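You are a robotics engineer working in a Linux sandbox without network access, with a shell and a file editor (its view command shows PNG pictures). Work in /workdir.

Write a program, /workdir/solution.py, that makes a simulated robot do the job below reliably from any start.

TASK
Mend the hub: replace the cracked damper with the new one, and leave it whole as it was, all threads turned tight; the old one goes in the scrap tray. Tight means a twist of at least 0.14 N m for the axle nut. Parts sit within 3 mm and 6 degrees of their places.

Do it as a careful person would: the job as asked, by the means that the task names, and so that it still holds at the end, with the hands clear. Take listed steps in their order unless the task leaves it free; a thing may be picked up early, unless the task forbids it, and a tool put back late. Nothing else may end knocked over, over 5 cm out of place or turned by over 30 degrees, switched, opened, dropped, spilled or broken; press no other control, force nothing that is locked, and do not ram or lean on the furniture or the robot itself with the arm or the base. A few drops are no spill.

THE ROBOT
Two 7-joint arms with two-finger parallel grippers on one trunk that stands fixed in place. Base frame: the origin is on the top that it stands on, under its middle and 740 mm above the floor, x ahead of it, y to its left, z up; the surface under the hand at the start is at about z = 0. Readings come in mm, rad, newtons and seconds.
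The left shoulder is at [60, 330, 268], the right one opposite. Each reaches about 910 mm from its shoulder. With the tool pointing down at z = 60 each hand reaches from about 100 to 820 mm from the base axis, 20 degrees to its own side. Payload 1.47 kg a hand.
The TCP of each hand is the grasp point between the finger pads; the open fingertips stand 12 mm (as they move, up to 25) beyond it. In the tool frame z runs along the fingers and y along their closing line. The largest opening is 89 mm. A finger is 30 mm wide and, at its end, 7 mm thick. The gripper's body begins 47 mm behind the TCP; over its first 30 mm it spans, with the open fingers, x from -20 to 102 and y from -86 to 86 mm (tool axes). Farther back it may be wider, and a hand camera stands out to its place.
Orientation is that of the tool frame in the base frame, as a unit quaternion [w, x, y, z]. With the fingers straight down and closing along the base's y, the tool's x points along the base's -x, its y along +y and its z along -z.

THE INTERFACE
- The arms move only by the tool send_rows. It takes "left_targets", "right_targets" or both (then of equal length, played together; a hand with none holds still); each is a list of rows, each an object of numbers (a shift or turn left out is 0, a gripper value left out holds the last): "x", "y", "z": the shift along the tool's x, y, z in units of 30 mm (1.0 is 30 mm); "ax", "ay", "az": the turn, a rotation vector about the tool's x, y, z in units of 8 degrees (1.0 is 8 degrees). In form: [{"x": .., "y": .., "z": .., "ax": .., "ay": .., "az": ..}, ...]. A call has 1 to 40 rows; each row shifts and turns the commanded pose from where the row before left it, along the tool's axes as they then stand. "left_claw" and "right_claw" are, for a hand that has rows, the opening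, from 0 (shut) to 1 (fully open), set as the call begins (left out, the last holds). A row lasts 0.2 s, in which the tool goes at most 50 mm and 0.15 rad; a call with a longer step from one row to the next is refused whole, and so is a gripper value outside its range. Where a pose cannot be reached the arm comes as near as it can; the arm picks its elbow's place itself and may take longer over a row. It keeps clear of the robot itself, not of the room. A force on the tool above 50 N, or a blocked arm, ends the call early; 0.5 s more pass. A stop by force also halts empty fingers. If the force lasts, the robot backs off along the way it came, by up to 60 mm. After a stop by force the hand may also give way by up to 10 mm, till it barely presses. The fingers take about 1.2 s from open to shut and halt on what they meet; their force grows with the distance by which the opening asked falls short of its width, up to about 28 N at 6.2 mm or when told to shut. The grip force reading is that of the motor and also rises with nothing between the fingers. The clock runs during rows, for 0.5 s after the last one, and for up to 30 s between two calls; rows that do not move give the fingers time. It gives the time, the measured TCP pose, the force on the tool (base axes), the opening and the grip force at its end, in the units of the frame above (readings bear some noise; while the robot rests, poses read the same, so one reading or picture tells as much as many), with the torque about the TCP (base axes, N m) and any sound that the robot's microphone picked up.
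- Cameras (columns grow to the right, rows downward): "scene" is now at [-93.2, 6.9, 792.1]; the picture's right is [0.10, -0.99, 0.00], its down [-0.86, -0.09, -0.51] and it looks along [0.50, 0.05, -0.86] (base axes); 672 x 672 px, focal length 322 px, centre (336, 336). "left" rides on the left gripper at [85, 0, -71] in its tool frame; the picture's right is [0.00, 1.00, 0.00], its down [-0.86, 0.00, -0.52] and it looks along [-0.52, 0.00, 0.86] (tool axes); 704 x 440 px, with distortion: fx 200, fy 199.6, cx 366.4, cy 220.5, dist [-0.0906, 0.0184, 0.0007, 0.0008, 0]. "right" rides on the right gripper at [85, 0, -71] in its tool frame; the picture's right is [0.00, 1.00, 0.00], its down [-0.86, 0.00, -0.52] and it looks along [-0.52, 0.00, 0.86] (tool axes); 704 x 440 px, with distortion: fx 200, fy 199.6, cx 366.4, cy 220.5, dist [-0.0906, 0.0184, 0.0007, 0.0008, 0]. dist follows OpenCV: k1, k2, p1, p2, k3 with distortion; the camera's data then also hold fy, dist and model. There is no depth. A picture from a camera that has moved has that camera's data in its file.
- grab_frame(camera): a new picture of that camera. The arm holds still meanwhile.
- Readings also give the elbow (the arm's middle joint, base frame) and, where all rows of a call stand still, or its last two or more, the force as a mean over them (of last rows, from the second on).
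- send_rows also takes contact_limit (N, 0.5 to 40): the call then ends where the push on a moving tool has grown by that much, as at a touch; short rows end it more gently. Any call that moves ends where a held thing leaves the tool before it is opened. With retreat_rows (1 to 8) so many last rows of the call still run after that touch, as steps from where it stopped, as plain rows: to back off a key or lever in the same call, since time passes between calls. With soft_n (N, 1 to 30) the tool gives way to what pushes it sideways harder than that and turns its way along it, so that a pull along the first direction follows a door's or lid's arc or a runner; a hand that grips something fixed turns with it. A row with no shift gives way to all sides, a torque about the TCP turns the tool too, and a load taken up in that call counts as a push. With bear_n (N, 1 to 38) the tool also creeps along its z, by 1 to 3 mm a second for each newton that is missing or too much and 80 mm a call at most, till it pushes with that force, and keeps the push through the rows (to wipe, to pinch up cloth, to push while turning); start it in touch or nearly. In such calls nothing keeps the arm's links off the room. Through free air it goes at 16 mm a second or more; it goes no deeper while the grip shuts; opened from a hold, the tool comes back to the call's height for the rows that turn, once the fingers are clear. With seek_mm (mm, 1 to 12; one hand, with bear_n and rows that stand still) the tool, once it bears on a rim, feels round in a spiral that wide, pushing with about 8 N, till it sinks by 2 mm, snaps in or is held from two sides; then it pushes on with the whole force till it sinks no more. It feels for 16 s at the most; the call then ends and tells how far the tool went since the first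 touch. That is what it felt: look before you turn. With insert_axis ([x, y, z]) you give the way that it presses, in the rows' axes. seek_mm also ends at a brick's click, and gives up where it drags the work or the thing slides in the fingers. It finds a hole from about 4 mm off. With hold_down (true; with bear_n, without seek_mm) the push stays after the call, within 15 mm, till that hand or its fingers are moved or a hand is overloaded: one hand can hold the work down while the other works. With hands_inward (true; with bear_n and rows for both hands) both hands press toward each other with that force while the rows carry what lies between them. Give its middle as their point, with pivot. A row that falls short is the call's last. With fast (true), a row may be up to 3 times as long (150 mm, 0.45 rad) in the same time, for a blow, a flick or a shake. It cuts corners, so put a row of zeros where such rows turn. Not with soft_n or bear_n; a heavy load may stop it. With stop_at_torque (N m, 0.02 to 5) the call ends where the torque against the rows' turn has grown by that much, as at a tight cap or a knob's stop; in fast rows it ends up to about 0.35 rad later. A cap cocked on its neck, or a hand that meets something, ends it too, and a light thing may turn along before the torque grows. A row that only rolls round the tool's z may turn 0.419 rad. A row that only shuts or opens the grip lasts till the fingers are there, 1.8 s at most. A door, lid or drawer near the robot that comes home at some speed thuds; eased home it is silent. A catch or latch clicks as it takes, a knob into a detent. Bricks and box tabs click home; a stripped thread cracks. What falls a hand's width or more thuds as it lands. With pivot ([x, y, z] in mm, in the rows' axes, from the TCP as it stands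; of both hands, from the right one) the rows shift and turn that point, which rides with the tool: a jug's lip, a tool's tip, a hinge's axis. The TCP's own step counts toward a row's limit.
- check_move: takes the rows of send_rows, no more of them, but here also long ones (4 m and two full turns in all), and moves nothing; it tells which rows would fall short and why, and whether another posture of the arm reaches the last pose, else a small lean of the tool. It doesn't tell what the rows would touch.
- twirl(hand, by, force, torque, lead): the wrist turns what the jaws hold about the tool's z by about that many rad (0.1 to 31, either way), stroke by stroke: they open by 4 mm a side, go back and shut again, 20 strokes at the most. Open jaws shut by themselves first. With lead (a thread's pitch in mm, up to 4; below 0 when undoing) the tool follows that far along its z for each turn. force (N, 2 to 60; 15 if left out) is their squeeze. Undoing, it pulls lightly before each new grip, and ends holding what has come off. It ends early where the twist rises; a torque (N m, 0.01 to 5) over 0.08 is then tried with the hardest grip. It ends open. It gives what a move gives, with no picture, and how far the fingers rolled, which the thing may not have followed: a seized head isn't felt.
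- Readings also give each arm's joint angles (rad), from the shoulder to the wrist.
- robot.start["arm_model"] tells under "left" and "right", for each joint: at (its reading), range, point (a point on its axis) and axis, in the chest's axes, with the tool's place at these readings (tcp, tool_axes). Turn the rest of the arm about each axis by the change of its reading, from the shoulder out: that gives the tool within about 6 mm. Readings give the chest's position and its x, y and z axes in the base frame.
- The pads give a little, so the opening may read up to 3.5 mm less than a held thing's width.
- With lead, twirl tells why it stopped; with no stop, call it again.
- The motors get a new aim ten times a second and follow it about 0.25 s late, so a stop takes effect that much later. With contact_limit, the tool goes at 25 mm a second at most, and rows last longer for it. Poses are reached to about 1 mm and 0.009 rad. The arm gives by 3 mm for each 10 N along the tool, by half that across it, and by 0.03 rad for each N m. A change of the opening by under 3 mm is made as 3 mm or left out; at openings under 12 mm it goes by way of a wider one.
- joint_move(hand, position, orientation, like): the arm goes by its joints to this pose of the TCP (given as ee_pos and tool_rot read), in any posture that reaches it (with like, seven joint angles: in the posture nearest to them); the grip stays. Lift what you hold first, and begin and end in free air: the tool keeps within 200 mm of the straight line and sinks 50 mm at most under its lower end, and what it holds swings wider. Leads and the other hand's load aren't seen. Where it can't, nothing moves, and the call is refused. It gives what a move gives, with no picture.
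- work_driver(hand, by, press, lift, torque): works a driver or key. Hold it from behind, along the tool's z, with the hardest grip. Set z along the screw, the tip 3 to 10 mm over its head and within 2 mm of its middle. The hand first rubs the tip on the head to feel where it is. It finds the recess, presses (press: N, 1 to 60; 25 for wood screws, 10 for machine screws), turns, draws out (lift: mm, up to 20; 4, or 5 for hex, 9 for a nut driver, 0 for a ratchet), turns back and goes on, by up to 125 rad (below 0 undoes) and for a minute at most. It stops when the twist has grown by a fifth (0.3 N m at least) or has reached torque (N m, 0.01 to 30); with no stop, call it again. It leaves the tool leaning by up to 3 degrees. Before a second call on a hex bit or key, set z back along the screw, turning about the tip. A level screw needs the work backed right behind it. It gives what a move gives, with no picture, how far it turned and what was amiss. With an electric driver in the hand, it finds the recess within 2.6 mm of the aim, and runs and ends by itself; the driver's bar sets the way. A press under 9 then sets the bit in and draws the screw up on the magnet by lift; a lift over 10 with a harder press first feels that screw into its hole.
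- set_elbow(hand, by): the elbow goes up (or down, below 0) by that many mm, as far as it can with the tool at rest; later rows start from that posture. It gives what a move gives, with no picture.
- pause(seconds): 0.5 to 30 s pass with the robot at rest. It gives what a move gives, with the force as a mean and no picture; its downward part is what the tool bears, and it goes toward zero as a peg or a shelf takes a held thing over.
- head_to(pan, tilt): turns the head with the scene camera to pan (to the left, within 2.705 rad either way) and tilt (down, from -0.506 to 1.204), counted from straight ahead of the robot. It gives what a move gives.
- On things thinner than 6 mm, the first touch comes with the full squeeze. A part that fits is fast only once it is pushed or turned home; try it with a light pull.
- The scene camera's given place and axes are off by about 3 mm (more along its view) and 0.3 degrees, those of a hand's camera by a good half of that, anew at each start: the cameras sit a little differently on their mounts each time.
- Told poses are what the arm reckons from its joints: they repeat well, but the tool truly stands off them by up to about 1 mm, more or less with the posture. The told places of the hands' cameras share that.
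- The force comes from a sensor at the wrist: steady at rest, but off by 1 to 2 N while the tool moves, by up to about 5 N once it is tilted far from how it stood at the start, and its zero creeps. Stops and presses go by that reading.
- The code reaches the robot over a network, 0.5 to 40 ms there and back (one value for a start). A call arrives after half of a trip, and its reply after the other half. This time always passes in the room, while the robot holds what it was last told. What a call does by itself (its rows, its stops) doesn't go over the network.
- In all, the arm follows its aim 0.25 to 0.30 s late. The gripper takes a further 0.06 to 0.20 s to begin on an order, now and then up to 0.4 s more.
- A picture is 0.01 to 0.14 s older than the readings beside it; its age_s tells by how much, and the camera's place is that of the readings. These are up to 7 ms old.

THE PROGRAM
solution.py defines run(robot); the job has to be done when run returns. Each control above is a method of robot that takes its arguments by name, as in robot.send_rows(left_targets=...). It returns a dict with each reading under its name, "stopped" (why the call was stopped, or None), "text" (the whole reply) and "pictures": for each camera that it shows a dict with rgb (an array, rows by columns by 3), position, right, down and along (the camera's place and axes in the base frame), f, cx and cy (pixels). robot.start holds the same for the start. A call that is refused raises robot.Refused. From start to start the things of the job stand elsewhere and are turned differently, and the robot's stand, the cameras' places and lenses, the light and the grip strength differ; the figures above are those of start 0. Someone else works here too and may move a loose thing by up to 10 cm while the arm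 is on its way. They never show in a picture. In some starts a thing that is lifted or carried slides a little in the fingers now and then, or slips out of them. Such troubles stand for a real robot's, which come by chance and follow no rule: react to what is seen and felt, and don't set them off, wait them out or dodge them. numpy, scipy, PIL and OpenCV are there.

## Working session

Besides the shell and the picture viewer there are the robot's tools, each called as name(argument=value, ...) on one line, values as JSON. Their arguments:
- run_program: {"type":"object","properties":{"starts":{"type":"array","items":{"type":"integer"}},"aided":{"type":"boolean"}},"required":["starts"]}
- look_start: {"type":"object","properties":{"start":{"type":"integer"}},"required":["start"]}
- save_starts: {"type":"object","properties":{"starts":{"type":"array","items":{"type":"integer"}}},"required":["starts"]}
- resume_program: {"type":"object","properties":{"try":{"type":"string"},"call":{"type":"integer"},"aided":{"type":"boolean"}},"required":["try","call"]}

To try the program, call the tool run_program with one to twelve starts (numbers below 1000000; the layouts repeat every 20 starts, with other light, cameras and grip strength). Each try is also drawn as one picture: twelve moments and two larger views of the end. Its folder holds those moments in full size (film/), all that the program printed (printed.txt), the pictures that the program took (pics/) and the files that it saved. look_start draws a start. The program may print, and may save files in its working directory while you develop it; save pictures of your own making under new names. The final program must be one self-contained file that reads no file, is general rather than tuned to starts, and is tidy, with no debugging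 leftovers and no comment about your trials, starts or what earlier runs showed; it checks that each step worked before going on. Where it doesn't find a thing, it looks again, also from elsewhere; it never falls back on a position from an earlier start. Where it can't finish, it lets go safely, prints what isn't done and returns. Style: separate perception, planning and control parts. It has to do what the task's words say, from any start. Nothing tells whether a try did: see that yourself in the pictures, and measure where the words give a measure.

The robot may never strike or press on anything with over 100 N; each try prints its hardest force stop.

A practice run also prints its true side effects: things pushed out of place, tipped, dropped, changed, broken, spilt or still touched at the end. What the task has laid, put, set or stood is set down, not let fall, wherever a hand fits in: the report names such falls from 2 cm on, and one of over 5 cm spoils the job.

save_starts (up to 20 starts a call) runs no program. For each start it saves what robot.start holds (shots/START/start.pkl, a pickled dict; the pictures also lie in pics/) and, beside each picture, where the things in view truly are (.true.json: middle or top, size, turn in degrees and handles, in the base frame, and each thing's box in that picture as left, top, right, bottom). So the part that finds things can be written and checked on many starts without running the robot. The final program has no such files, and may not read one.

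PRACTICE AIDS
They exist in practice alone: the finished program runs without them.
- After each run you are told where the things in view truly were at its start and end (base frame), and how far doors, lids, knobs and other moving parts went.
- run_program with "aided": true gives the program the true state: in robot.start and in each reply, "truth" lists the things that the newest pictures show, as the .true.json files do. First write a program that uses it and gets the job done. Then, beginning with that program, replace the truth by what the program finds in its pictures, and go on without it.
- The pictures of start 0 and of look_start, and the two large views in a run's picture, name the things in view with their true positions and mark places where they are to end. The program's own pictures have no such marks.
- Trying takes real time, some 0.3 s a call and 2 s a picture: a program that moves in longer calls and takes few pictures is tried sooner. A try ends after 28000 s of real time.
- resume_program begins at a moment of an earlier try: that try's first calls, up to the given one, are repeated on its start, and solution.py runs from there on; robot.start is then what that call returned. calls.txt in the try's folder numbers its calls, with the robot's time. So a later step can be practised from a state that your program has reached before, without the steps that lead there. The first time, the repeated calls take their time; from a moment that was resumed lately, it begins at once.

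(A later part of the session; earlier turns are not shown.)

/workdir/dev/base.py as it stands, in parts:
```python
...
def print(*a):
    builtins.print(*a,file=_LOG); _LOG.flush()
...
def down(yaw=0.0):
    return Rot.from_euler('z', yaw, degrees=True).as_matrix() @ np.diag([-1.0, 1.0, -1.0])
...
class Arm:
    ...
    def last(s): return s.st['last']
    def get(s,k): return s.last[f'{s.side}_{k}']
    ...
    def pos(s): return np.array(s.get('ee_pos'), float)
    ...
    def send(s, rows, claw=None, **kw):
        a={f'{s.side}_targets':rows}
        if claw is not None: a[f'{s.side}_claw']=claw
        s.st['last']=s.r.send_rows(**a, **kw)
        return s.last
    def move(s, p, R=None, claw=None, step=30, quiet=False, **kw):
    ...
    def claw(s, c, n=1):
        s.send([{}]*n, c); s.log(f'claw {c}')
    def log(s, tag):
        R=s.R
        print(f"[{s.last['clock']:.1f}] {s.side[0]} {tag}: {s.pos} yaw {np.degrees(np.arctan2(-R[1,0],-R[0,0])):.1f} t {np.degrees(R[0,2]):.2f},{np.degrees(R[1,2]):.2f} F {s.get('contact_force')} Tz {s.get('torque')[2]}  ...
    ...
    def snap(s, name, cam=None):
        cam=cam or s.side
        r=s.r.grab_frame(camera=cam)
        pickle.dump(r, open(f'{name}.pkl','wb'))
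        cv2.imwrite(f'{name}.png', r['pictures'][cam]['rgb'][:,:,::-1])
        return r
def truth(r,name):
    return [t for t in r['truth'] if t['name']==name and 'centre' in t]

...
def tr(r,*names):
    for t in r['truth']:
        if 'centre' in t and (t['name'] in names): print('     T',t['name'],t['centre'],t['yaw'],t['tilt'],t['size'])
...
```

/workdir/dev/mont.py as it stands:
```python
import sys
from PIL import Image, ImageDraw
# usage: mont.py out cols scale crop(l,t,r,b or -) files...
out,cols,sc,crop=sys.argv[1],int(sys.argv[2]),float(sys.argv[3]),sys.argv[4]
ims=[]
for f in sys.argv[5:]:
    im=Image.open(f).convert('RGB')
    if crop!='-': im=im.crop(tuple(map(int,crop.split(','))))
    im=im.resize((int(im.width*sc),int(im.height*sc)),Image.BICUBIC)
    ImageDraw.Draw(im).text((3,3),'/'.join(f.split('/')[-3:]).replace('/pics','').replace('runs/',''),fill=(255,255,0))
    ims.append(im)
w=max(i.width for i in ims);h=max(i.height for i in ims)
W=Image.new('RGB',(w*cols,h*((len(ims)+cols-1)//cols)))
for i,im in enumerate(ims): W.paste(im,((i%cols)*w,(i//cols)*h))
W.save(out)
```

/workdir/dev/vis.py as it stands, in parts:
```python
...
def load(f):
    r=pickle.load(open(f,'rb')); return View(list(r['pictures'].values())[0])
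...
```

```bash
cd /workdir; R=$(ls -d runs/*|tail -1); echo $R; sed -e 's/stopped in row.*/CONTACT/' -e 's/ t [-0-9.,]* F/ F/' -e 's/j7 [-0-9.]*//' $R/log.txt | cut -c1-150;  python3 dev/mont.py pics/m.png 3 1.7 236,110,496,330 $R/{hub_empty,tray2,new1,new3,new5,new6}.png; tail -1 $R/calls.txt
```

```text
runs/006_start0
[339.7] l start: [ 245.8 -144.3  151.4] yaw 45.2 F [0.0, 0.0, -0.4] Tz 0.01 w 69.9 g 26.1   
[342.7] l ins 0 0 0: [ 246.4 -142.7  122.5] yaw 45.3 F [-0.3, 0.9, 2.9] Tz 0.03 w 69.9 g 26.7   
[347.2] l ins 1 0 0: [ 246.1 -143.3  122.3] yaw 45.0 F [-0.7, 1.2, 3.1] Tz 0.02 w 69.9 g 27.4   
[351.8] l ins -1 0 0: [ 246.6 -142.7  122.6] yaw 45.0 F [-0.7, 2.1, 4.9] Tz 0.02 w 69.9 g 26.4   
[356.3] l ins 0 1 0: [ 246.8 -143.2  122.6] yaw 45.2 F [-1.0, 2.0, 4.5] Tz 0.03 w 69.9 g 26.9   
[360.1] l ins 0 -1 0: [ 245.3 -141.9  139.9] yaw 45.1 F [0.9, -0.8, -0.6] Tz 0.03 w 69.9 g 25.9  CONTACT
[363.8] l ins 2 0 0: [ 245.  -144.4  122.5] yaw 45.0 F [1.9, 1.4, 2.9] Tz 0.03 w 69.9 g 26.6   
[368.4] l ins -2 0 0: [ 247.  -142.3  122.6] yaw 45.0 F [-2.7, -1.3, 3.0] Tz 0.08 w 69.9 g 27.2   
[372.1] l ins 0 2 0: [ 247.  -144.6  140. ] yaw 45.0 F [-0.2, -0.3, -0.2] Tz 0.03 w 69.9 g 26.6  CONTACT
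[375.1] l ins 0 -2 0: [ 244.3 -142.   140.6] yaw 45.1 F [-0.4, 0.2, 0.5] Tz 0.02 w 69.9 g 26.3  CONTACT
[378.9] l ins 0 0 2: [ 246.5 -143.5  122.5] yaw 46.8 F [-0.5, 0.6, 3.3] Tz 0.02 w 69.9 g 26.7   
[382.9] l ins 0 0 -2: [ 245.1 -143.7  135.3] yaw 43.2 F [-0.7, -2.6, -4.1] Tz 0.2 w 71.6 g 27.8  CONTACT
[386.5] l ins 0 0 4: [ 246.3 -143.9  136. ] yaw 48.2 F [0.7, -3.2, -0.7] Tz -0.12 w 72.4 g 28.1  CONTACT
[390.4] l ins 3 0 0: [ 244.4 -144.6  122.7] yaw 45.5 F [1.1, 0.2, 4.3] Tz -0.01 w 72.4 g 28.3   
[394.4] l ins -3 0 0: [ 248.8 -140.2  137.2] yaw 45.2 F [0.2, -0.8, -1.0] Tz 0.02 w 72.4 g 28.0  CONTACT
[397.5] l ins 0 3 0: [ 247.4 -145.3  141.4] yaw 45.0 F [-0.3, 0.5, 0.7] Tz 0.02 w 72.4 g 27.9  CONTACT
     T cracked damper [258.0, -134.0, 123.0] -135.0 10 [35.0, 73.0, 24.0]
[399.8] l move [ 245.8 -143.2  235. ]: [ 245.6 -143.1  235.3] yaw 44.7 F [-0.3, -0.4, -0.5] Tz 0.02 w 72.4 g 27.9   
[403.0] l move [372. 225. 235.]: [372.3 224.9 235.6] yaw 0.1 F [-0.4, -0.2, -0.2] Tz 0.03 w 72.4 g 28.2   
[404.9] l move [372. 225.  75.]: [372.1 225.2  75.8] yaw 0.2 F [-0.4, -0.1, -0.3] Tz 0.02 w 72.4 g 27.8   
[407.6] l move [372. 225.  40.]: [372.4 225.2  51.1] yaw 0.2 F [0.0, 0.0, 0.8] Tz 0.02 w 72.4 g 27.9  CONTACT
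[408.6] l claw 0.9: [372.2 225.2  50.9] yaw -0.3 F [-0.5, -0.1, 0.0] Tz 0.0 w 79.6 g 0.0   
[409.5] l move [372. 225. 100.]: [372.  224.9  99.4] yaw -0.3 F [-0.1, -0.6, -1.4] Tz 0.02 w 79.6 g 0.1   
     T cracked damper [385.0, 225.0, 77.0] 179.0 0 [35.0, 73.0, 24.0]
[411.6] l move [333.6  67.6 200. ]: [333.   66.9 199.1] yaw 48.0 F [-0.2, -0.5, -1.4] Tz 0.02 w 81.5 g 0.2   
[413.0] l move [333.6  67.6  90. ]: [332.6  67.8  89. ] yaw 47.9 F [-0.5, 0.0, -1.6] Tz 0.03 w 81.5 g 0.1   
[414.3] l move [333.6  67.6  46.5]: [335.6  64.   66.5] yaw 47.9 F [-11.3, 5.3, 44.1] Tz 0.12 w 88.7 g 16.5   
[415.1] l claw 0: [336.3  63.2  66.6] yaw 48.1 F [-8.9, 4.9, 43.6] Tz 0.1 w 88.7 g 25.9   
[416.9] l move [333.6  67.6  80. ]: [332.   68.9  75.8] yaw 48.1 F [-0.1, -0.3, 0.9] Tz 0.02 w 69.9 g 27.0   
[418.7] l move [333.6  67.6 235. ]: [331.9  69.  231.2] yaw 48.0 F [0.1, 0.1, -0.4] Tz 0.02 w 69.9 g 27.1   
     T damper [344.0, 77.0, 24.0] -132.0 0 [35.0, 73.0, 24.0]
     T damper [312.0, -133.0, 100.0] -45.0 0 [35.0, 73.0, 24.0]
     T damper [312.0, -77.0, 100.0] 45.0 0 [35.0, 73.0, 24.0]
     T damper [256.0, -77.0, 100.0] 135.0 0 [35.0, 73.0, 24.0]
[420.2] l move [ 245.8 -143.2  235. ]: [296.4 -16.6 231.9] yaw 46.7 F [0.0, -0.3, -0.1] Tz 0.03 w 25.3 g 1.1  CONTACT
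[422.0] l move [ 245.8 -143.2  150. ]: [ 246.3 -144.   149.7] yaw 45.3 F [-0.2, -0.3, -0.2] Tz 0.03 w 0.0 g 16.8   
[424.5] l move [ 245.8 -143.2  118. ]: [ 245.5 -143.3  131.2] yaw 44.8 F [-0.3, 0.0, 1.0] Tz 0.03 w 0.0 g 17.4  CONTACT
[426.5] l claw 0.91: [ 245.3 -143.2  131. ] yaw 44.8 F [-0.3, -0.2, 0.2] Tz 0.03 w 80.8 g 0.0   
[427.9] l move [ 245.8 -143.2  235. ]: [ 245.8 -143.   235.2] yaw 45.3 F [0.0, -0.1, 0.1] Tz 0.02 w 80.8 g 0.1   
     T damper [344.0, 77.0, 24.0] -132.0 0 [35.0, 73.0, 24.0]
     T damper [312.0, -133.0, 100.0] -45.0 0 [35.0, 73.0, 24.0]
     T damper [312.0, -77.0, 100.0] 45.0 0 [35.0, 73.0, 24.0]
     T damper [256.0, -77.0, 100.0] 135.0 0 [35.0, 73.0, 24.0]
[431.9] l move [330 330 400]: [328.  330.3 401. ] yaw 0.3 F [-0.1, -0.2, -0.1] Tz 0.02 w 80.8 g 0.0   
206 431.9 s send_rows
```

View /workdir/pics/m.png

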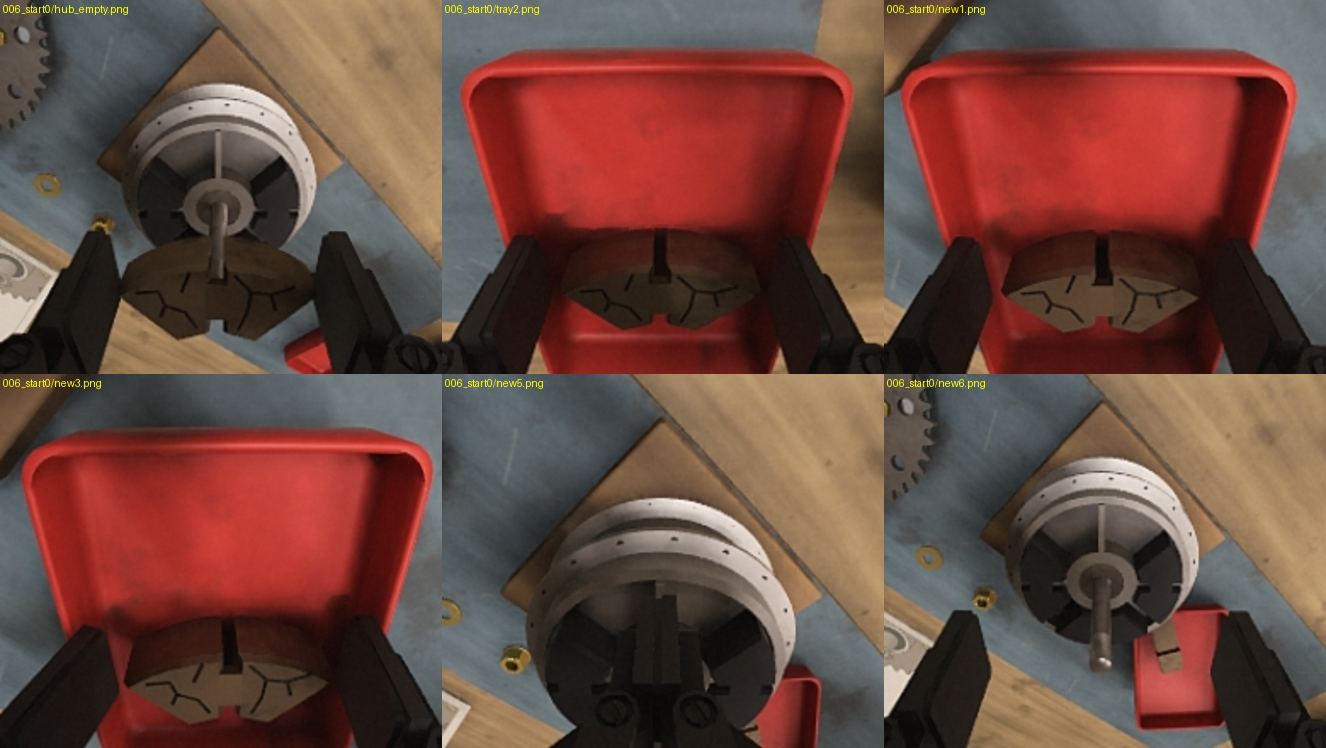

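```bash
cd /workdir; cat > dev/e7.py <<'E'
def run(robot):
    st={'last':robot.start}
    A=Arm(robot,'right',st); L=Arm(robot,'left',st)
    st['last']=robot.pause(seconds=0.5)
    hx,hy=284,-105
    ang=np.radians(-135); u=np.array([np.cos(ang),np.sin(ang),0]); c=np.array([hx,hy,0.]); v=np.cross([0,0,1],u)
    p=c+u*54
    mv=lambda a,*x,**k:a.move(*x,quiet=True,**k)
    T=np.array([372,235,0.]); Y=down(45)
    mv(L,p+[0,0,235],Y)
    mv(L,T+[0,0,235],down(90)); L.snap('tray0'); mv(L,T+[0,0,75],down(90)); L.snap('tray1')
    L.move(T+[0,0,40],down(90),step=3,contact_limit=3); L.claw(0.9); mv(L,T+[0,0,150],down(90)); tr(L.snap('tray2'),'cracked damper')
    d=np.array([343,78,0.]); a=np.radians(-132); e=np.array([np.cos(a),np.sin(a),0]); Y=down(48); q=d+e*14
    mv(L,q+[0,0,200],Y,claw=0.93); L.snap('new0'); mv(L,q+[0,0,90],Y); L.snap('new1'); mv(L,q+[0,0,46.5],Y); L.snap('new2'); L.claw(0); L.snap('new3')
    mv(L,q+[0,0,80],Y,step=10); mv(L,q+[0,0,235],Y); L.snap('new4')
    Y=down(45); mv(L,p+[0,0,235],Y); L.snap('new45'); mv(L,p+[0,0,150],Y); L.snap('new5')
    for dv in (0.5,-0.5,1.5,-1.5):
        mv(L,p+v*dv+[0,0,145],Y); L.move(p+v*dv+[0,0,118],Y,step=3,contact_limit=8)
        if L.pos[2]<126: break
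    L.claw(0.91); mv(L,p+[0,0,235],Y); tr(L.snap('new6'),'damper')
    mv(L,[330,330,400],down(0))
    Y=down(0)
    def pick(x,y,z,c,name):
        mv(A,[x,y,260],Y,claw=c); mv(A,[x,y,z+40],Y); A.snap('v_'+name); mv(A,[x,y,z],Y); A.claw(0); mv(A,[x,y,z+20],Y,step=5); mv(A,[x,y,270],Y); A.snap('h_'+name)
    def trial(offs,z0,z1,lim):
        for dx,dy,da in offs:
            mv(A,[hx+dx,hy+dy,z0],down(da),step=8); mv(A,[hx+dx,hy+dy,z1],down(da),step=4,contact_limit=lim); A.log(f'ins {dx} {dy} {da}')
            mv(A,[hx,hy,z0],down(da),step=8)
    pick(344,-325,77,0.75,'carrier'); mv(A,[hx,hy,270],Y)
    trial([(1,0,0),(0,2,0),(-3,0,0),(0,-4,0),(0,0,0)],240,200,12)
    trial([(0,0,1.5),(0,0,-3),(0,0,5),(0,0,0)],180,152,12)
    A.move([hx,hy,152],Y,step=4,contact_limit=12); A.claw(0.75); mv(A,[hx,hy,260],Y); tr(A.snap('d_carrier'),'sprocket carrier')
    pick(434,-275,41,0.45,'collar'); mv(A,[hx,hy,270],Y)
    trial([(1,0,0),(0,2,0),(-3,0,0),(0,-4,0)],216,190,8)
    A.move([hx,hy,172],Y,step=4,contact_limit=8); A.claw(0.45); mv(A,[hx,hy,260],Y); tr(A.snap('d_collar'),'axle collar')
    mv(A,[434,-205,260],Y,claw=0.45); mv(A,[434,-205,50],Y); A.move([434,-205,30],Y,step=3,contact_limit=3); z=A.pos[2]+1.2
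    mv(A,[434,-205,z],Y); A.claw(0); mv(A,[434,-205,270],Y); tr(A.snap('h_washer'),'axle washer'); mv(A,[hx,hy,270],Y)
    trial([(1,0,0),(0,2,0)],216,198,4)
    A.move([hx,hy,186],Y,step=4,contact_limit=4); A.claw(0.45); mv(A,[hx,hy,260],Y); tr(A.snap('d_washer'),'axle washer')
    Y=down(90)
    mv(A,[433,-136,260],down(0)); Y=down(0); mv(A,[433,-136,260],down(120)); Y=down(120)
    pick(433,-136,39.5,0.4,'nut'); mv(A,[hx,hy,270],Y); Y=down(0); mv(A,[hx,hy,270],Y); mv(A,[hx,hy,218],Y); A.snap('o_nut')
    A.move([hx,hy,190],Y,step=3,contact_limit=5); tr(A.snap('i_nut'),'axle nut')
E
cat dev/base.py dev/e7.py > solution.py; cat > dev/show.sh <<'E'
R=${1:-$(ls -d /workdir/runs/*|tail -1)}; echo $R; sed -e 's/stopped in row.*/CONTACT/' -e 's/ t [-0-9.,]* F/ F/' -e 's/j7 [-0-9.]*//' $R/log.txt | cut -c1-200; tail -1 $R/calls.txt
E
```

```text
(no output)
```

resume_program(try="005_start0", call=130, aided=true)

```text
start 0: the program ran to its end; ended at 507 s after 130 calls; force stops 8, the hardest at 68 N; side effects: none; picture: runs/007_start0/film.png
truly, at the start (base frame, mm): damper middle [343.0, 78.0, 24.0], turned -132.0 degrees; sprocket carrier middle [284.0, -105.0, 119.0], turned -90.0 degrees; axle collar middle [284.0, -105.0, 156.0], turned -90.0 degrees; axle washer middle [284.0, -105.0, 166.0], turned -90.0 degrees; axle nut middle [284.0, -105.0, 174.0], turned -90.0 degrees; scrap tray top [372.0, 225.0, 16.0], turned -90.0 degrees; scrap tray middle [372.0, 225.0, 26.0], turned -90.0 degrees; wheel hub middle [284.0, -105.0, 98.0], turned -90.0 degrees; hub board middle [352.0, -105.0, 10.0], turned -90.0 degrees; blue work t-shirt middle [318.0, 443.0, 43.0], its own corners (two of the hem, then the upper outer ends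) [[434.0, 409.0, 2.0], [364.0, 551.0, 2.0], [314.0, 521.0, 9.0], [343.0, 401.0, 1.0]], the middle of its top edge [251.0, 547.0, 5.0], 12% lying open
truly, at the end (base frame, mm): damper middle [256.0, -133.0, 100.0], turned -135.0 degrees; damper middle [313.0, -133.0, 100.0], turned -45.0 degrees; damper middle [313.0, -76.0, 100.0], turned 45.0 degrees; damper middle [256.0, -76.0, 100.0], turned 135.0 degrees; sprocket carrier middle [345.0, -324.0, 40.0], turned -90.0 degrees; axle collar middle [285.0, -105.0, 115.0], turned -92.0 degrees; axle washer middle [432.0, -107.0, 13.0], turned -92.0 degrees; axle nut middle [433.0, -135.0, 19.0], turned -60.0 degrees; cracked damper middle [372.0, 249.0, 28.0], turned -91.0 degrees; scrap tray top [372.0, 225.0, 16.0], turned -90.0 degrees; wheel hub middle [284.0, -104.0, 98.0], turned -90.0 degrees; hub board middle [352.0, -105.0, 10.0], turned -90.0 degrees; scrap tray middle [372.0, 225.0, 26.0], turned -90.0 degrees; blue work t-shirt middle [318.0, 443.0, 43.0], its own corners (two of the hem, then the upper outer ends) [[434.0, 409.0, 2.0], [364.0, 551.0, 2.0], [314.0, 521.0, 9.0], [343.0, 401.0, 1.0]], the middle of its top edge [251.0, 547.0, 5.0], 12% lying open; hub leaflet middle [642.0, -336.0, 133.0], turned -91.0 degrees
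```

```bash
cd /workdir; sh dev/show.sh
```

```text
/workdir/runs/007_start0
[348.8] l move [372. 235.  40.]: [372.7 235.1  50.4] yaw 89.8 F [-0.3, 0.0, 0.8] Tz 0.03 w 69.9 g 26.9  CONTACT
[350.0] l claw 0.9: [372.7 235.1  50.3] yaw 89.8 F [-0.1, -0.3, -0.2] Tz 0.03 w 79.6 g 0.1   
     T cracked damper [372.0, 249.0, 28.0] -91.0 0 [35.0, 73.0, 24.0]
[357.8] l claw 0: [334.4  67.4  47.6] yaw 48.2 F [-1.0, 0.8, 3.3] Tz 0.03 w 69.9 g 26.7   
[368.4] l move [ 246.2 -143.5  118. ]: [ 245.7 -143.4  123.8] yaw 45.0 F [0.0, 0.4, 1.1] Tz 0.02 w 69.9 g 27.2  CONTACT
[369.6] l claw 0.91: [ 245.7 -143.4  123.7] yaw 45.0 F [-0.1, 0.0, 0.1] Tz 0.03 w 80.4 g 0.1   
     T damper [255.0, -133.0, 100.0] -135.0 0 [35.0, 73.0, 24.0]
     T damper [312.0, -133.0, 100.0] -45.0 0 [35.0, 73.0, 24.0]
     T damper [312.0, -77.0, 100.0] 45.0 0 [35.0, 73.0, 24.0]
     T damper [256.0, -77.0, 100.0] 135.0 0 [35.0, 73.0, 24.0]
[381.0] r claw 0: [ 343.7 -324.8   77.7] yaw 0.1 F [1.2, -0.5, 0.6] Tz 0.09 w 47.1 g 28.0   
[390.8] r ins 1 0 0: [ 285.  -105.   208.6] yaw 0.0 F [0.1, -1.5, 1.1] Tz 0.01 w 0.0 g 22.2  CONTACT
[395.6] r ins 0 2 0: [ 284.6 -102.7  208.3] yaw -0.0 F [0.1, -1.3, 1.1] Tz 0.01 w 0.0 g 21.8  CONTACT
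[400.5] r ins -3 0 0: [ 280.3 -105.1  208.4] yaw -0.0 F [-0.2, -1.6, 1.3] Tz 0.01 w 0.0 g 21.9  CONTACT
[405.4] r ins 0 -4 0: [ 284.1 -108.5  208.3] yaw 0.0 F [0.1, -1.5, 1.6] Tz 0.02 w 0.0 g 22.1  CONTACT
[410.2] r ins 0 0 0: [ 283.8 -105.5  208.5] yaw 0.0 F [0.2, -1.6, 1.4] Tz 0.01 w 0.0 g 21.9  CONTACT
[414.8] r ins 0 0 1.5: [ 284.7 -104.3  208.5] yaw 1.0 F [-0.5, -2.4, 3.2] Tz 0.01 w 0.0 g 21.6  CONTACT
[418.6] r ins 0 0 -3: [ 284.8 -103.2  208.4] yaw -1.8 F [-1.1, -2.5, 4.6] Tz 0.01 w 0.0 g 21.5  CONTACT
[422.5] r ins 0 0 5: [ 285.  -102.7  208.4] yaw 2.6 F [-1.6, -2.7, 6.0] Tz 0.01 w 0.0 g 21.9  CONTACT
[426.3] r ins 0 0 0: [ 285.1 -103.1  208.3] yaw 1.4 F [-1.4, -2.0, 6.2] Tz 0.01 w 0.0 g 22.0  CONTACT
[428.8] r move [ 284 -105  152]: [ 285.1 -103.5  208.3] yaw 0.5 F [-1.6, -1.7, 6.5] Tz 0.01 w 0.0 g 21.6  CONTACT
[431.0] r claw 0.75: [ 285.3 -103.3  208.3] yaw 0.5 F [0.3, -0.8, 0.3] Tz 0.01 w 66.3 g 0.0   
     T sprocket carrier [345.0, -324.0, 40.0] -90.0 0 [152.0, 152.0, 55.0]
[438.4] r claw 0: [ 434.3 -274.4   40.7] yaw 0.0 F [0.4, -1.4, 0.5] Tz 0.02 w 22.0 g 28.0   
[447.6] r ins 1 0 0: [ 285.4 -104.6  210.4] yaw -0.1 F [0.6, -0.9, -0.1] Tz 0.01 w 22.0 g 27.9  CONTACT
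[450.5] r ins 0 2 0: [ 284.3 -103.5  209.7] yaw -0.1 F [0.7, -2.0, -0.4] Tz 0.0 w 22.0 g 27.7  CONTACT
[454.1] r ins -3 0 0: [ 283.5 -104.7  192.3] yaw 0.1 F [6.8, -1.1, 2.1] Tz 0.0 w 22.0 g 27.5   
[457.6] r ins 0 -4 0: [ 284.  -108.4  212.9] yaw -0.1 F [0.6, -0.9, 0.5] Tz 0.01 w 22.0 g 27.7  CONTACT
[461.1] r move [ 284 -105  172]: [ 284.2 -104.9  172. ] yaw 0.5 F [0.5, -0.7, 0.2] Tz 0.01 w 22.0 g 27.8   
[462.3] r claw 0.45: [ 284.2 -105.   171.9] yaw -0.1 F [0.5, -0.9, 0.4] Tz 0.01 w 40.1 g 0.1   
     T axle collar [285.0, -105.0, 115.0] -92.0 0 [22.0, 22.0, 18.0]
[469.6] r move [ 434 -205   30]: [ 433.9 -205.1   36.1] yaw -0.1 F [0.4, -1.0, 0.9] Tz 0.02 w 40.1 g 0.3  CONTACT
[471.8] r claw 0: [ 433.8 -205.2   37.1] yaw -0.1 F [0.2, -1.3, 0.9] Tz 0.01 w 27.9 g 28.1   
     T axle washer [432.0, -107.0, 13.0] -92.0 0 [28.0, 28.0, 2.0]
[479.7] r ins 1 0 0: [ 285.2 -105.4  208.4] yaw -0.1 F [0.3, -1.2, 1.1] Tz 0.01 w 0.0 g 21.6  CONTACT
[482.6] r ins 0 2 0: [ 284.8 -103.3  208.4] yaw 0.1 F [0.1, -1.3, 1.3] Tz 0.02 w 0.0 g 23.1  CONTACT
[484.8] r move [ 284 -105  186]: [ 283.9 -104.6  208.4] yaw 0.1 F [0.4, -1.5, 1.1] Tz -0.01 w 0.0 g 21.6  CONTACT
[486.2] r claw 0.45: [ 283.9 -104.7  208.3] yaw 0.1 F [0.2, -0.9, 0.2] Tz 0.0 w 40.1 g 0.0   
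     T axle washer [432.0, -107.0, 13.0] -92.0 0 [28.0, 28.0, 2.0]
[496.1] r claw 0: [ 431.9 -136.8  254.8] yaw 83.7 F [0.3, -1.1, 0.5] Tz 0.01 w 0.0 g 22.7   
[507.2] r move [ 284 -105  190]: [288.3 -76.3 196.8] yaw -11.1 F [0.3, -1.0, 0.3] Tz -0.01 w 0.0 g 22.7   
     T axle nut [433.0, -135.0, 19.0] -60.0 0 [22.0, 19.0, 13.0]
260 507.2 s grab_frame
```

```bash
cd /workdir; R=runs/007_start0; awk '$2>378 && $2<391' $R/calls.txt | tr '\n' ';'; echo; awk '$2>466 && $2<479' $R/calls.txt | tr '\n' ';'; python3 - <<'E'
import sys; sys.path.insert(0,'dev')
from vis import *
for n in ('v_carrier','h_carrier','h_washer'):
    v=load(f'runs/007_start0/{n}.pkl'); print(n,v.c)
E
python3 dev/mont.py pics/m.png 3 1.5 206,110,526,330 $R/{v_carrier,h_carrier,h_washer}.png
```

```text
165 379.0 s send_rows;166 381.0 s send_rows;167 382.7 s send_rows;168 384.5 s send_rows;169 384.5 s grab_frame;170 386.7 s send_rows;171 388.1 s send_rows;172 390.8 s send_rows;
228 467.7 s send_rows;229 469.6 s send_rows;230 470.4 s send_rows;231 471.8 s send_rows;232 474.3 s send_rows;233 474.3 s grab_frame;234 476.3 s send_rows;235 478.3 s send_rows;v_carrier [ 257.5 -324.8  188.3]
h_carrier [ 258.1 -324.1  341.9]
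h_washer [ 348.6 -205.2  342. ]
```

View /workdir/pics/m.png

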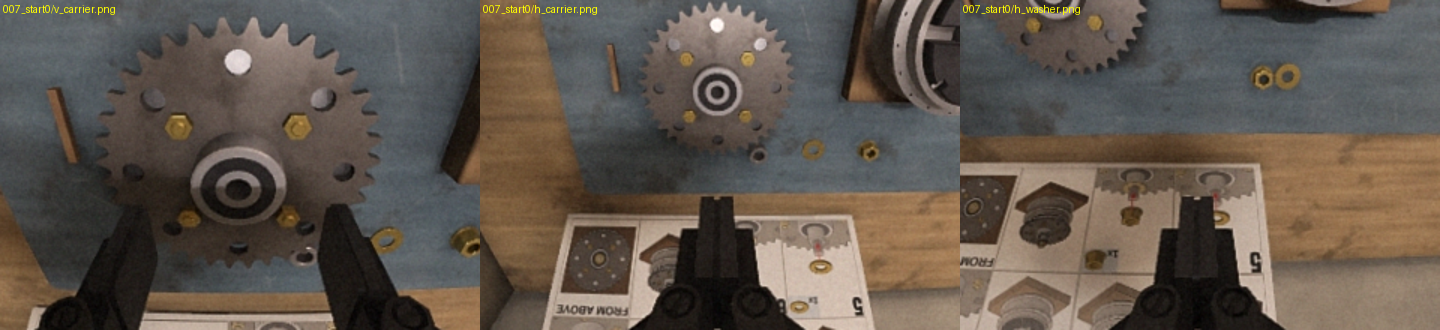

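```bash
cd /workdir; cat > dev/e8.py <<'E'
def run(robot):
    st={'last':robot.start}
    A=Arm(robot,'right',st); L=Arm(robot,'left',st)
    A.log('start'); Y=down(0)
    for k in range(4):
        A.move([344,-325,97],Y,step=5); print(A.last['stopped'])
        tr(A.snap(f'a{k}'),'sprocket carrier')
        if A.get('gripper_width')>40:
            A.move([344,-325,270],Y); tr(A.snap(f'b{k}'),'sprocket carrier')
            A.move([344,-325,95],Y); A.move([344,-325,70],Y,step=3,contact_limit=9)
        A.claw(0.75); A.move([344,-325,77],Y); A.claw(0)
E
cat dev/base.py dev/e8.py > solution.py
```

```text
(no output)
```

resume_program(try="007_start0", call=166, aided=true)

```text
start 0: the program ran to its end; ended at 427 s after 36 calls; force stops 0; side effects: hub carrier is still touched; picture: runs/008_start0/film.png
truly, at the start (base frame, mm): damper middle [343.0, 78.0, 24.0], turned -132.0 degrees; sprocket carrier middle [284.0, -105.0, 119.0], turned -90.0 degrees; axle collar middle [284.0, -105.0, 156.0], turned -90.0 degrees; axle washer middle [284.0, -105.0, 166.0], turned -90.0 degrees; axle nut middle [284.0, -105.0, 174.0], turned -90.0 degrees; scrap tray top [372.0, 225.0, 16.0], turned -90.0 degrees; scrap tray middle [372.0, 225.0, 26.0], turned -90.0 degrees; wheel hub middle [284.0, -105.0, 98.0], turned -90.0 degrees; hub board middle [352.0, -105.0, 10.0], turned -90.0 degrees; blue work t-shirt middle [318.0, 443.0, 43.0], its own corners (two of the hem, then the upper outer ends) [[434.0, 409.0, 2.0], [364.0, 551.0, 2.0], [314.0, 521.0, 9.0], [343.0, 401.0, 1.0]], the middle of its top edge [251.0, 547.0, 5.0], 12% lying open
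truly, at the end (base frame, mm): damper middle [255.0, -133.0, 100.0], turned -135.0 degrees; damper middle [312.0, -133.0, 100.0], turned -45.0 degrees; damper middle [312.0, -77.0, 100.0], turned 45.0 degrees; damper middle [256.0, -77.0, 100.0], turned 135.0 degrees; sprocket carrier middle [345.0, -325.0, 40.0], turned -90.0 degrees; axle collar middle [434.0, -275.0, 21.0], turned -91.0 degrees; axle washer middle [434.0, -205.0, 13.0], turned -90.0 degrees; axle nut middle [433.0, -136.0, 19.0], turned -60.0 degrees; cracked damper middle [372.0, 249.0, 28.0], turned -91.0 degrees; scrap tray top [372.0, 225.0, 16.0], turned -90.0 degrees; wheel hub middle [284.0, -105.0, 98.0], turned -90.0 degrees; hub board middle [352.0, -105.0, 10.0], turned -90.0 degrees; hub leaflet middle [642.0, -336.0, 133.0], turned -91.0 degrees; blue work t-shirt middle [318.0, 443.0, 43.0], its own corners (two of the hem, then the upper outer ends) [[434.0, 409.0, 2.0], [364.0, 551.0, 2.0], [314.0, 521.0, 9.0], [343.0, 401.0, 1.0]], the middle of its top edge [251.0, 547.0, 5.0], 12% lying open; scrap tray middle [372.0, 225.0, 26.0], turned -90.0 degrees
```

```bash
cd /workdir; sh dev/show.sh | head -24
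```

```text
/workdir/runs/008_start0
[381.0] r start: [ 344.  -325.2   77.6] yaw 0.1 F [1.2, -0.5, 0.6] Tz 0.09 w 47.1 g 27.9   
[382.4] r move [ 344 -325   97]: [ 344.  -324.6   96.4] yaw -0.2 F [0.9, -1.0, -7.2] Tz 0.01 w 47.1 g 28.3   
None
     T sprocket carrier [345.0, -325.0, 58.0] -90.0 0 [152.0, 152.0, 55.0]
[384.2] r move [ 344 -325  270]: [ 343.9 -324.   269.5] yaw -0.1 F [0.3, -1.0, -6.7] Tz 0.01 w 47.1 g 27.2   
     T sprocket carrier [345.0, -324.0, 232.0] -90.0 0 [152.0, 152.0, 55.0]
[386.1] r move [ 344 -325   95]: [ 343.3 -324.6   95. ] yaw -0.2 F [0.2, -0.8, -6.7] Tz 0.01 w 47.1 g 27.9   
[388.5] r move [ 344 -325   70]: [ 343.9 -324.7   77.4] yaw -0.1 F [-0.1, -1.5, -5.6] Tz 0.04 w 47.1 g 28.0  CONTACT
[389.9] r claw 0.75: [ 343.9 -324.7   77.3] yaw -0.1 F [0.6, -1.0, 0.4] Tz 0.02 w 67.3 g 0.0   
[390.6] r move [ 344 -325   77]: [ 344.  -324.6   77.3] yaw -0.1 F [0.4, -1.2, 0.4] Tz 0.02 w 67.3 g 0.1   
[392.6] r claw 0: [ 344.3 -324.8   77.3] yaw -0.1 F [1.0, -0.5, 2.1] Tz 0.09 w 47.1 g 27.4   
[394.0] r move [ 344 -325   97]: [ 344.3 -324.5   96.8] yaw -0.1 F [0.4, -0.8, -6.7] Tz 0.02 w 47.1 g 27.6   
None
     T sprocket carrier [345.0, -325.0, 59.0] -90.0 0 [152.0, 152.0, 55.0]
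[395.8] r move [ 344 -325  270]: [ 342.9 -324.4  269.8] yaw -0.0 F [0.5, -1.0, -6.9] Tz 0.01 w 47.1 g 27.5   
     T sprocket carrier [344.0, -324.0, 232.0] -90.0 0 [152.0, 152.0, 55.0]
[397.7] r move [ 344 -325   95]: [ 343.4 -324.6   94.9] yaw -0.1 F [0.2, -1.0, -6.4] Tz 0.01 w 47.1 g 28.2   
[400.1] r move [ 344 -325   70]: [ 343.8 -324.5   77.3] yaw -0.0 F [-0.4, -1.1, -5.4] Tz 0.03 w 47.1 g 27.6  CONTACT
[401.2] r claw 0.75: [ 343.8 -324.5   77.3] yaw -0.0 F [0.3, -1.0, 0.2] Tz 0.02 w 67.3 g 0.1   
[402.0] r move [ 344 -325   77]: [ 344.  -325.5   77.2] yaw -0.0 F [0.6, -0.9, 0.2] Tz 0.01 w 67.3 g 0.0   
[403.9] r claw 0: [ 344.2 -324.7   77.5] yaw 0.1 F [0.7, 2.5, 0.6] Tz -0.03 w 47.1 g 27.6   
[405.3] r move [ 344 -325   97]: [ 344.5 -325.2   97. ] yaw -0.0 F [0.5, -0.9, -6.7] Tz 0.01 w 47.1 g 27.8   
None
```

```bash
cd /workdir; cat > dev/e9.py <<'E'
def run(robot):
    st={'last':robot.start}
    A=Arm(robot,'right',st); L=Arm(robot,'left',st)
    hx,hy=284,-105; Y=down(0)
    def mv(a,*x,**k):
        w=a.get('gripper_width'); held=a.get('grasp_force')>10 and w>5 and 'claw' not in k
        a.move(*x,quiet=True,**k)
        if held and a.get('gripper_width')<w-5: a.log('LOST'); print(a.last['stopped']); raise SystemExit
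    def pick(x,y,z,c,name):
        mv(A,[x,y,260],Y,claw=c); mv(A,[x,y,z+40],Y); A.snap('v_'+name); mv(A,[x,y,z],Y); A.claw(0); mv(A,[x,y,z+20],Y,step=5); mv(A,[x,y,230],Y); A.snap('h_'+name)
    def steps(dx,dy,da,z0,zs,back=True):
        mv(A,[hx+dx,hy+dy,z0],down(da)); out=[]; F0=np.array(A.get('contact_force'))
        for z in zs:
            mv(A,[hx+dx,hy+dy,z],down(da),step=4); F=np.array(A.get('contact_force'))-F0
            out.append(f"{A.pos[2]:.1f}:{F[0]:.0f},{F[1]:.0f},{F[2]:.0f}/{A.get('torque')[2]:.2f}")
            if F[2]>9: break
        print('steps',dx,dy,da,' '.join(out))
        if back: mv(A,[hx+dx,hy+dy,z0],down(da),step=6)
    mv(A,[344,-325,265],Y); mv(A,[hx,hy,265],Y); A.snap('o_carrier')
    for d in [(0,0),(2,0),(0,-2)]: steps(*d,0,256,range(250,212,-4))
    mv(A,[hx,hy,256],Y); mv(A,[hx,hy,182],Y,step=4,contact_limit=12); A.log('down')
    for a in (0,2,-4): steps(0,0,a,182,range(178,154,-3))
    mv(A,[hx,hy,182],Y); A.move([hx,hy,152],Y,step=4,contact_limit=12); A.claw(0.75); mv(A,[hx,hy,260],Y); tr(A.snap('d_carrier'),'sprocket carrier')
    pick(434,-275,41,0.45,'collar'); mv(A,[hx,hy,230],Y); mv(A,[hx,hy,217],Y); A.snap('o_collar')
    for d in [(0,0),(2,0),(-2,0),(0,2),(0,-3)]: steps(*d,0,217,range(213,201,-2))
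    mv(A,[hx,hy,217],Y); A.move([hx,hy,172],Y,step=4,contact_limit=10); A.claw(0.45); mv(A,[hx,hy,260],Y); tr(A.snap('d_collar'),'axle collar')
    pick(434,-205,37.3,0.45,'washer'); mv(A,[hx,hy,230],Y); mv(A,[hx,hy,213],Y); A.snap('o_washer')
    for d in [(0,0),(0,1.5),(1.5,0)]: steps(*d,0,213,range(209,199,-2))
    mv(A,[hx,hy,213],Y); A.move([hx,hy,186],Y,step=4,contact_limit=5); A.claw(0.45); mv(A,[hx,hy,260],Y); tr(A.snap('d_washer'),'axle washer')
    pick(433,-136-0,260,0.4,'x') if 0 else None
    mv(A,[433,-136,260],Y); Y=down(-60); mv(A,[433,-136,260],Y)
    pick(433,-136,39.5,0.4,'nut'); mv(A,[hx,hy,230],Y); Y=down(0); mv(A,[hx,hy,217],Y); A.snap('o_nut')
    for d in [(0,0),(2,0),(0,2)]: steps(*d,0,217,range(211,197,-2))
    mv(A,[hx,hy,217],Y); A.move([hx,hy,190],Y,step=3,contact_limit=6); tr(A.snap('i_nut'),'axle nut')
_run=run
def run(robot):
    try: _run(robot)
    except SystemExit: pass
E
cat dev/base.py dev/e9.py > solution.py; head -170 runs/008_start0/calls.txt | tail -5
```

```text
166 381.0 s send_rows
167 382.4 s send_rows
168 382.4 s grab_frame
169 384.2 s send_rows
170 384.3 s grab_frame
```

resume_program(try="008_start0", call=168, aided=true)

```text
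start 0: the program ran to its end; ended at 575 s after 195 calls; force stops 0; side effects: hub nut is still touched; picture: runs/009_start0/film.png
truly, at the start (base frame, mm): damper middle [343.0, 78.0, 24.0], turned -132.0 degrees; sprocket carrier middle [284.0, -105.0, 119.0], turned -90.0 degrees; axle collar middle [284.0, -105.0, 156.0], turned -90.0 degrees; axle washer middle [284.0, -105.0, 166.0], turned -90.0 degrees; axle nut middle [284.0, -105.0, 174.0], turned -90.0 degrees; scrap tray top [372.0, 225.0, 16.0], turned -90.0 degrees; scrap tray middle [372.0, 225.0, 26.0], turned -90.0 degrees; wheel hub middle [284.0, -105.0, 98.0], turned -90.0 degrees; hub board middle [352.0, -105.0, 10.0], turned -90.0 degrees; blue work t-shirt middle [318.0, 443.0, 43.0], its own corners (two of the hem, then the upper outer ends) [[434.0, 409.0, 2.0], [364.0, 551.0, 2.0], [314.0, 521.0, 9.0], [343.0, 401.0, 1.0]], the middle of its top edge [251.0, 547.0, 5.0], 12% lying open
truly, at the end (base frame, mm): damper middle [255.0, -134.0, 100.0], turned -135.0 degrees; damper middle [313.0, -134.0, 100.0], turned -45.0 degrees; damper middle [313.0, -76.0, 100.0], turned 46.0 degrees; damper middle [255.0, -76.0, 100.0], turned 136.0 degrees; sprocket carrier middle [285.0, -105.0, 119.0], turned -90.0 degrees; axle collar middle [284.0, -106.0, 156.0], turned -91.0 degrees; axle washer middle [435.0, -209.0, 13.0], turned -92.0 degrees; axle nut middle [284.0, -105.0, 181.0], turned 0.0 degrees; cracked damper middle [372.0, 249.0, 28.0], turned -91.0 degrees; scrap tray top [372.0, 225.0, 16.0], turned -90.0 degrees; wheel hub middle [284.0, -105.0, 98.0], turned -90.0 degrees; hub board middle [352.0, -105.0, 10.0], turned -90.0 degrees; blue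 work t-shirt middle [318.0, 443.0, 43.0], its own corners (two of the hem, then the upper outer ends) [[434.0, 409.0, 2.0], [364.0, 551.0, 2.0], [314.0, 521.0, 9.0], [343.0, 401.0, 1.0]], the middle of its top edge [251.0, 547.0, 5.0], 12% lying open; scrap tray middle [372.0, 225.0, 26.0], turned -90.0 degrees; hub leaflet middle [642.0, -336.0, 133.0], turned -91.0 degrees
```

```bash
cd /workdir; sh dev/show.sh
```

```text
/workdir/runs/009_start0
steps 0 0 0 249.9:0,0,0/0.01 245.7:0,1,0/0.02 241.9:0,1,0/0.01 237.9:0,0,0/0.01 234.5:0,1,0/0.01 229.5:0,0,0/0.02 226.2:-0,0,0/0.01 222.7:0,0,0/0.02 217.6:0,1,0/0.02 214.0:0,0,0/0.02
steps 2 0 0 249.4:0,0,0/0.01 246.1:0,-0,0/0.02 242.5:0,-0,0/0.02 237.4:0,0,0/0.01 234.1:0,0,0/0.01 230.6:-1,0,1/0.01 225.5:-1,0,0/0.01 221.9:-0,0,1/0.01 218.3:-1,0,1/0.02 214.4:-4,-0,2/0.01
steps 0 -2 0 249.4:-0,-0,0/0.01 246.3:-0,0,0/0.02 242.7:0,-0,0/0.02 237.4:-0,-0,0/0.01 234.3:1,0,1/0.01 231.6:2,2,3/0.01 226.0:1,3,1/0.02 222.0:1,5,2/0.02 218.4:1,4,2/0.01 214.7:0,6,2/0.02
[427.3] r down: [ 283.8 -105.4  181.6] yaw -0.0 F [0.4, -0.8, -6.5] Tz 0.01 w 47.1 g 27.3   
steps 0 0 0 178.0:-0,1,0/0.01 175.2:-1,1,0/0.02 171.7:0,0,0/0.00 168.7:0,0,0/0.02 165.8:0,0,0/0.02 163.2:0,-0,0/0.01 159.7:-0,-0,0/0.02 157.5:-0,0,0/0.01
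steps 0 0 2 178.1:1,0,0/0.02 174.4:1,0,0/0.01 172.1:1,-0,1/-0.02 170.4:1,-0,4/-0.15 165.5:0,-1,1/-0.08 163.6:0,-0,1/-0.08 160.1:-1,-0,2/-0.10 157.6:-0,-0,3/-0.06
steps 0 0 -4 177.9:0,-0,0/0.00 176.0:0,-0,4/0.11 175.5:-1,-2,10/0.29
[452.2] r move [ 284 -105  152]: [ 284.3 -105.1  157.6] yaw -0.1 F [0.2, -1.5, -5.4] Tz 0.01 w 47.1 g 27.3  CONTACT
[453.4] r claw 0.75: [ 284.3 -105.1  157.6] yaw -0.1 F [0.4, -1.2, 0.4] Tz 0.01 w 67.3 g 0.1   
     T sprocket carrier [285.0, -105.0, 119.0] -90.0 0 [152.0, 152.0, 55.0]
[461.3] r claw 0: [ 433.4 -274.8   40.1] yaw -0.1 F [0.2, -0.9, 0.8] Tz 0.02 w 22.0 g 27.7   
steps 0 0 0 213.1:0,0,0/0.02 211.0:0,-0,0/0.01 208.7:0,0,0/0.00 207.3:0,-0,-0/0.00 205.1:0,0,-0/0.01 203.0:0,-1,0/0.01
steps 2 0 0 212.6:0,-0,0/0.01 211.5:0,0,0/0.01 210.4:-1,-1,3/0.01 209.9:-4,-3,9/0.01
steps -2 0 0 212.7:-0,0,0/0.01 210.1:0,-0,0/0.01 209.4:0,0,1/0.02 207.1:3,1,1/0.01 205.2:3,-2,1/0.01 203.5:3,-0,1/0.01
steps 0 2 0 213.0:-0,0,0/0.00 210.5:-0,0,0/0.02 210.2:-0,-1,3/0.00 209.7:-1,-6,8/0.00 209.4:-3,-8,15/0.00
steps 0 -3 0 211.6:0,-0,-0/0.01 211.2:-0,2,2/0.01 210.7:0,4,4/0.02 209.7:-2,4,8/0.01 205.0:-0,8,3/0.01 203.0:-0,8,2/0.00
[502.5] r move [ 284 -105  172]: [ 284.1 -105.5  174.7] yaw 0.1 F [-1.7, -1.3, 7.2] Tz 0.01 w 22.0 g 27.9   
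[504.1] r claw 0.45: [ 283.9 -105.7  174.7] yaw -0.0 F [0.2, -1.1, 0.3] Tz 0.01 w 40.1 g 0.0   
     T axle collar [284.0, -106.0, 156.0] -91.0 0 [22.0, 22.0, 18.0]
[512.0] r claw 0: [ 434.3 -205.1   38.7] yaw 0.0 F [0.5, -1.1, 1.2] Tz 0.0 w 0.0 g 22.2  CONTACT
steps 0 0 0 209.2:-0,0,0/0.01 208.4:1,-1,3/0.00 208.3:-1,-2,9/-0.02 208.3:-2,-6,16/0.03
steps 0 1.5 0 208.5:-1,-0,3/0.01 208.5:-2,-2,7/0.01 208.5:-3,-4,12/0.01
steps 1.5 0 0 208.3:-1,-2,4/0.01 208.2:-2,-2,7/0.01 208.2:-1,-4,11/0.04
[533.0] r move [ 284 -105  186]: [ 283.5 -104.4  208.3] yaw -0.1 F [-0.1, -1.3, 0.8] Tz 0.0 w 0.0 g 22.5  CONTACT
[534.6] r claw 0.45: [ 283.5 -104.4  208.2] yaw -0.1 F [0.4, -1.0, 0.2] Tz 0.0 w 40.1 g 0.0   
     T axle washer [435.0, -209.0, 13.0] -92.0 0 [28.0, 28.0, 2.0]
[545.4] r claw 0: [ 432.7 -136.3   40.1] yaw -59.7 F [0.9, -0.5, 0.4] Tz 0.0 w 19.2 g 28.1   
steps 0 0 0 211.6:-0,0,0/0.01 209.5:0,0,0/0.01 207.0:0,-0,-0/0.01 204.8:-0,0,0/-0.01 202.8:1,-1,1/0.02 202.8:2,-2,4/0.02 202.8:1,-3,9/0.03
steps 2 0 0 210.3:0,0,0/0.00 209.2:-3,-1,3/0.00 209.0:-4,-1,5/0.00 203.7:-4,0,1/0.00 203.0:-6,-1,5/0.01 203.0:-9,-3,8/-0.01 203.0:-11,-5,15/0.03
steps 0 2 0 210.7:0,-2,2/0.01 209.8:-1,-3,5/0.01 209.3:-0,-6,9/0.02
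[574.9] r move [ 284 -105  190]: [ 284.7 -105.1  203.2] yaw 0.2 F [0.7, -0.5, 0.9] Tz 0.0 w 19.2 g 28.2  CONTACT
     T axle nut [284.0, -105.0, 181.0] 0.0 0 [22.0, 19.0, 13.0]
363 574.9 s grab_frame
```

```bash
cd /workdir; awk '$2>503 && $2<513' runs/009_start0/calls.txt | tr '\n' ';'; cat > dev/e10.py <<'E'
def run(robot):
    st={'last':robot.start}
    A=Arm(robot,'right',st); L=Arm(robot,'left',st)
    hx,hy=284,-105; Y=down(0)
    mv=lambda a,*x,**k:a.move(*x,quiet=True,**k)
    def where(n):
        r=robot.grab_frame(camera='right'); t=truth(r,n); return (np.array(t[0]['centre']),t[0]['tilt'],t[0]['yaw']) if t else None
    for k,(dz,cl) in enumerate([(0,0),(-1,0),(0.7,0),(0,0.27),(0,0),(1.3,0),(-1,0),(0,0)]):
        w=where('axle washer')[0]; x,y=w[:2]
        mv(A,[x,y,50],Y,claw=0.42); mv(A,[x,y,30],Y,step=3,contact_limit=3); z=A.pos[2]
        if dz: mv(A,[x,y,z+dz],Y)
        A.send([{}],cl); a=(A.pos[2],A.get('contact_force')[2],A.get('gripper_width'),A.get('grasp_force'))
        mv(A,[x,y,z+12],Y,step=3); b=(where('axle washer'),A.pos,A.get('gripper_width'))
        mv(A,[x,y,200],Y); c=(where('axle washer'),A.pos,A.get('gripper_width'))
        print(k,dz,cl,'touch',z,a,'\n   low',b,'\n   high',c,A.last['stopped'])
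        if k==7: break
        mv(A,[434,-205,50],Y); 
        if A.get('gripper_width')>20: mv(A,[434,-205,30],Y,step=3,contact_limit=3); A.send([{}],0.42)
        mv(A,[434,-205,90],Y)
    if A.get('gripper_width')>20:
        mv(A,[434,-205,225],Y); mv(A,[hx,hy,225],Y); mv(A,[hx,hy,213],Y); A.snap('o_washer')
        A.move([hx,hy,186],Y,step=4,contact_limit=5); A.claw(0.45)
    mv(A,[*A.pos[:2],260],Y); tr(A.snap('d_washer'),'axle washer')
    mv(A,[433,-136,260],Y); Y=down(-60); mv(A,[433,-136,260],Y,claw=0.4); mv(A,[433,-136,39.5],Y); A.claw(0); mv(A,[433,-136,230],Y)
    mv(A,[hx,hy,230],Y); Y=down(0); mv(A,[hx,hy,217],Y); A.move([hx,hy,190],Y,step=3,contact_limit=6)
    for k in range(3):
        st['last']=robot.twirl(hand='right',by=18.0,force=30,torque=0.25,lead=1.25); A.log('twirl'); print(A.last['stopped'])
        tr(A.snap(f'n1_{k}'),'axle nut')
        if A.last['stopped']: break
E
cat dev/base.py dev/e10.py > solution.py
```

```text
290 504.1 s send_rows;291 505.3 s send_rows;292 505.3 s grab_frame;293 507.3 s send_rows;294 509.3 s send_rows;295 509.3 s grab_frame;296 510.3 s send_rows;297 512.0 s send_rows;298 512.9 s send_rows;
```

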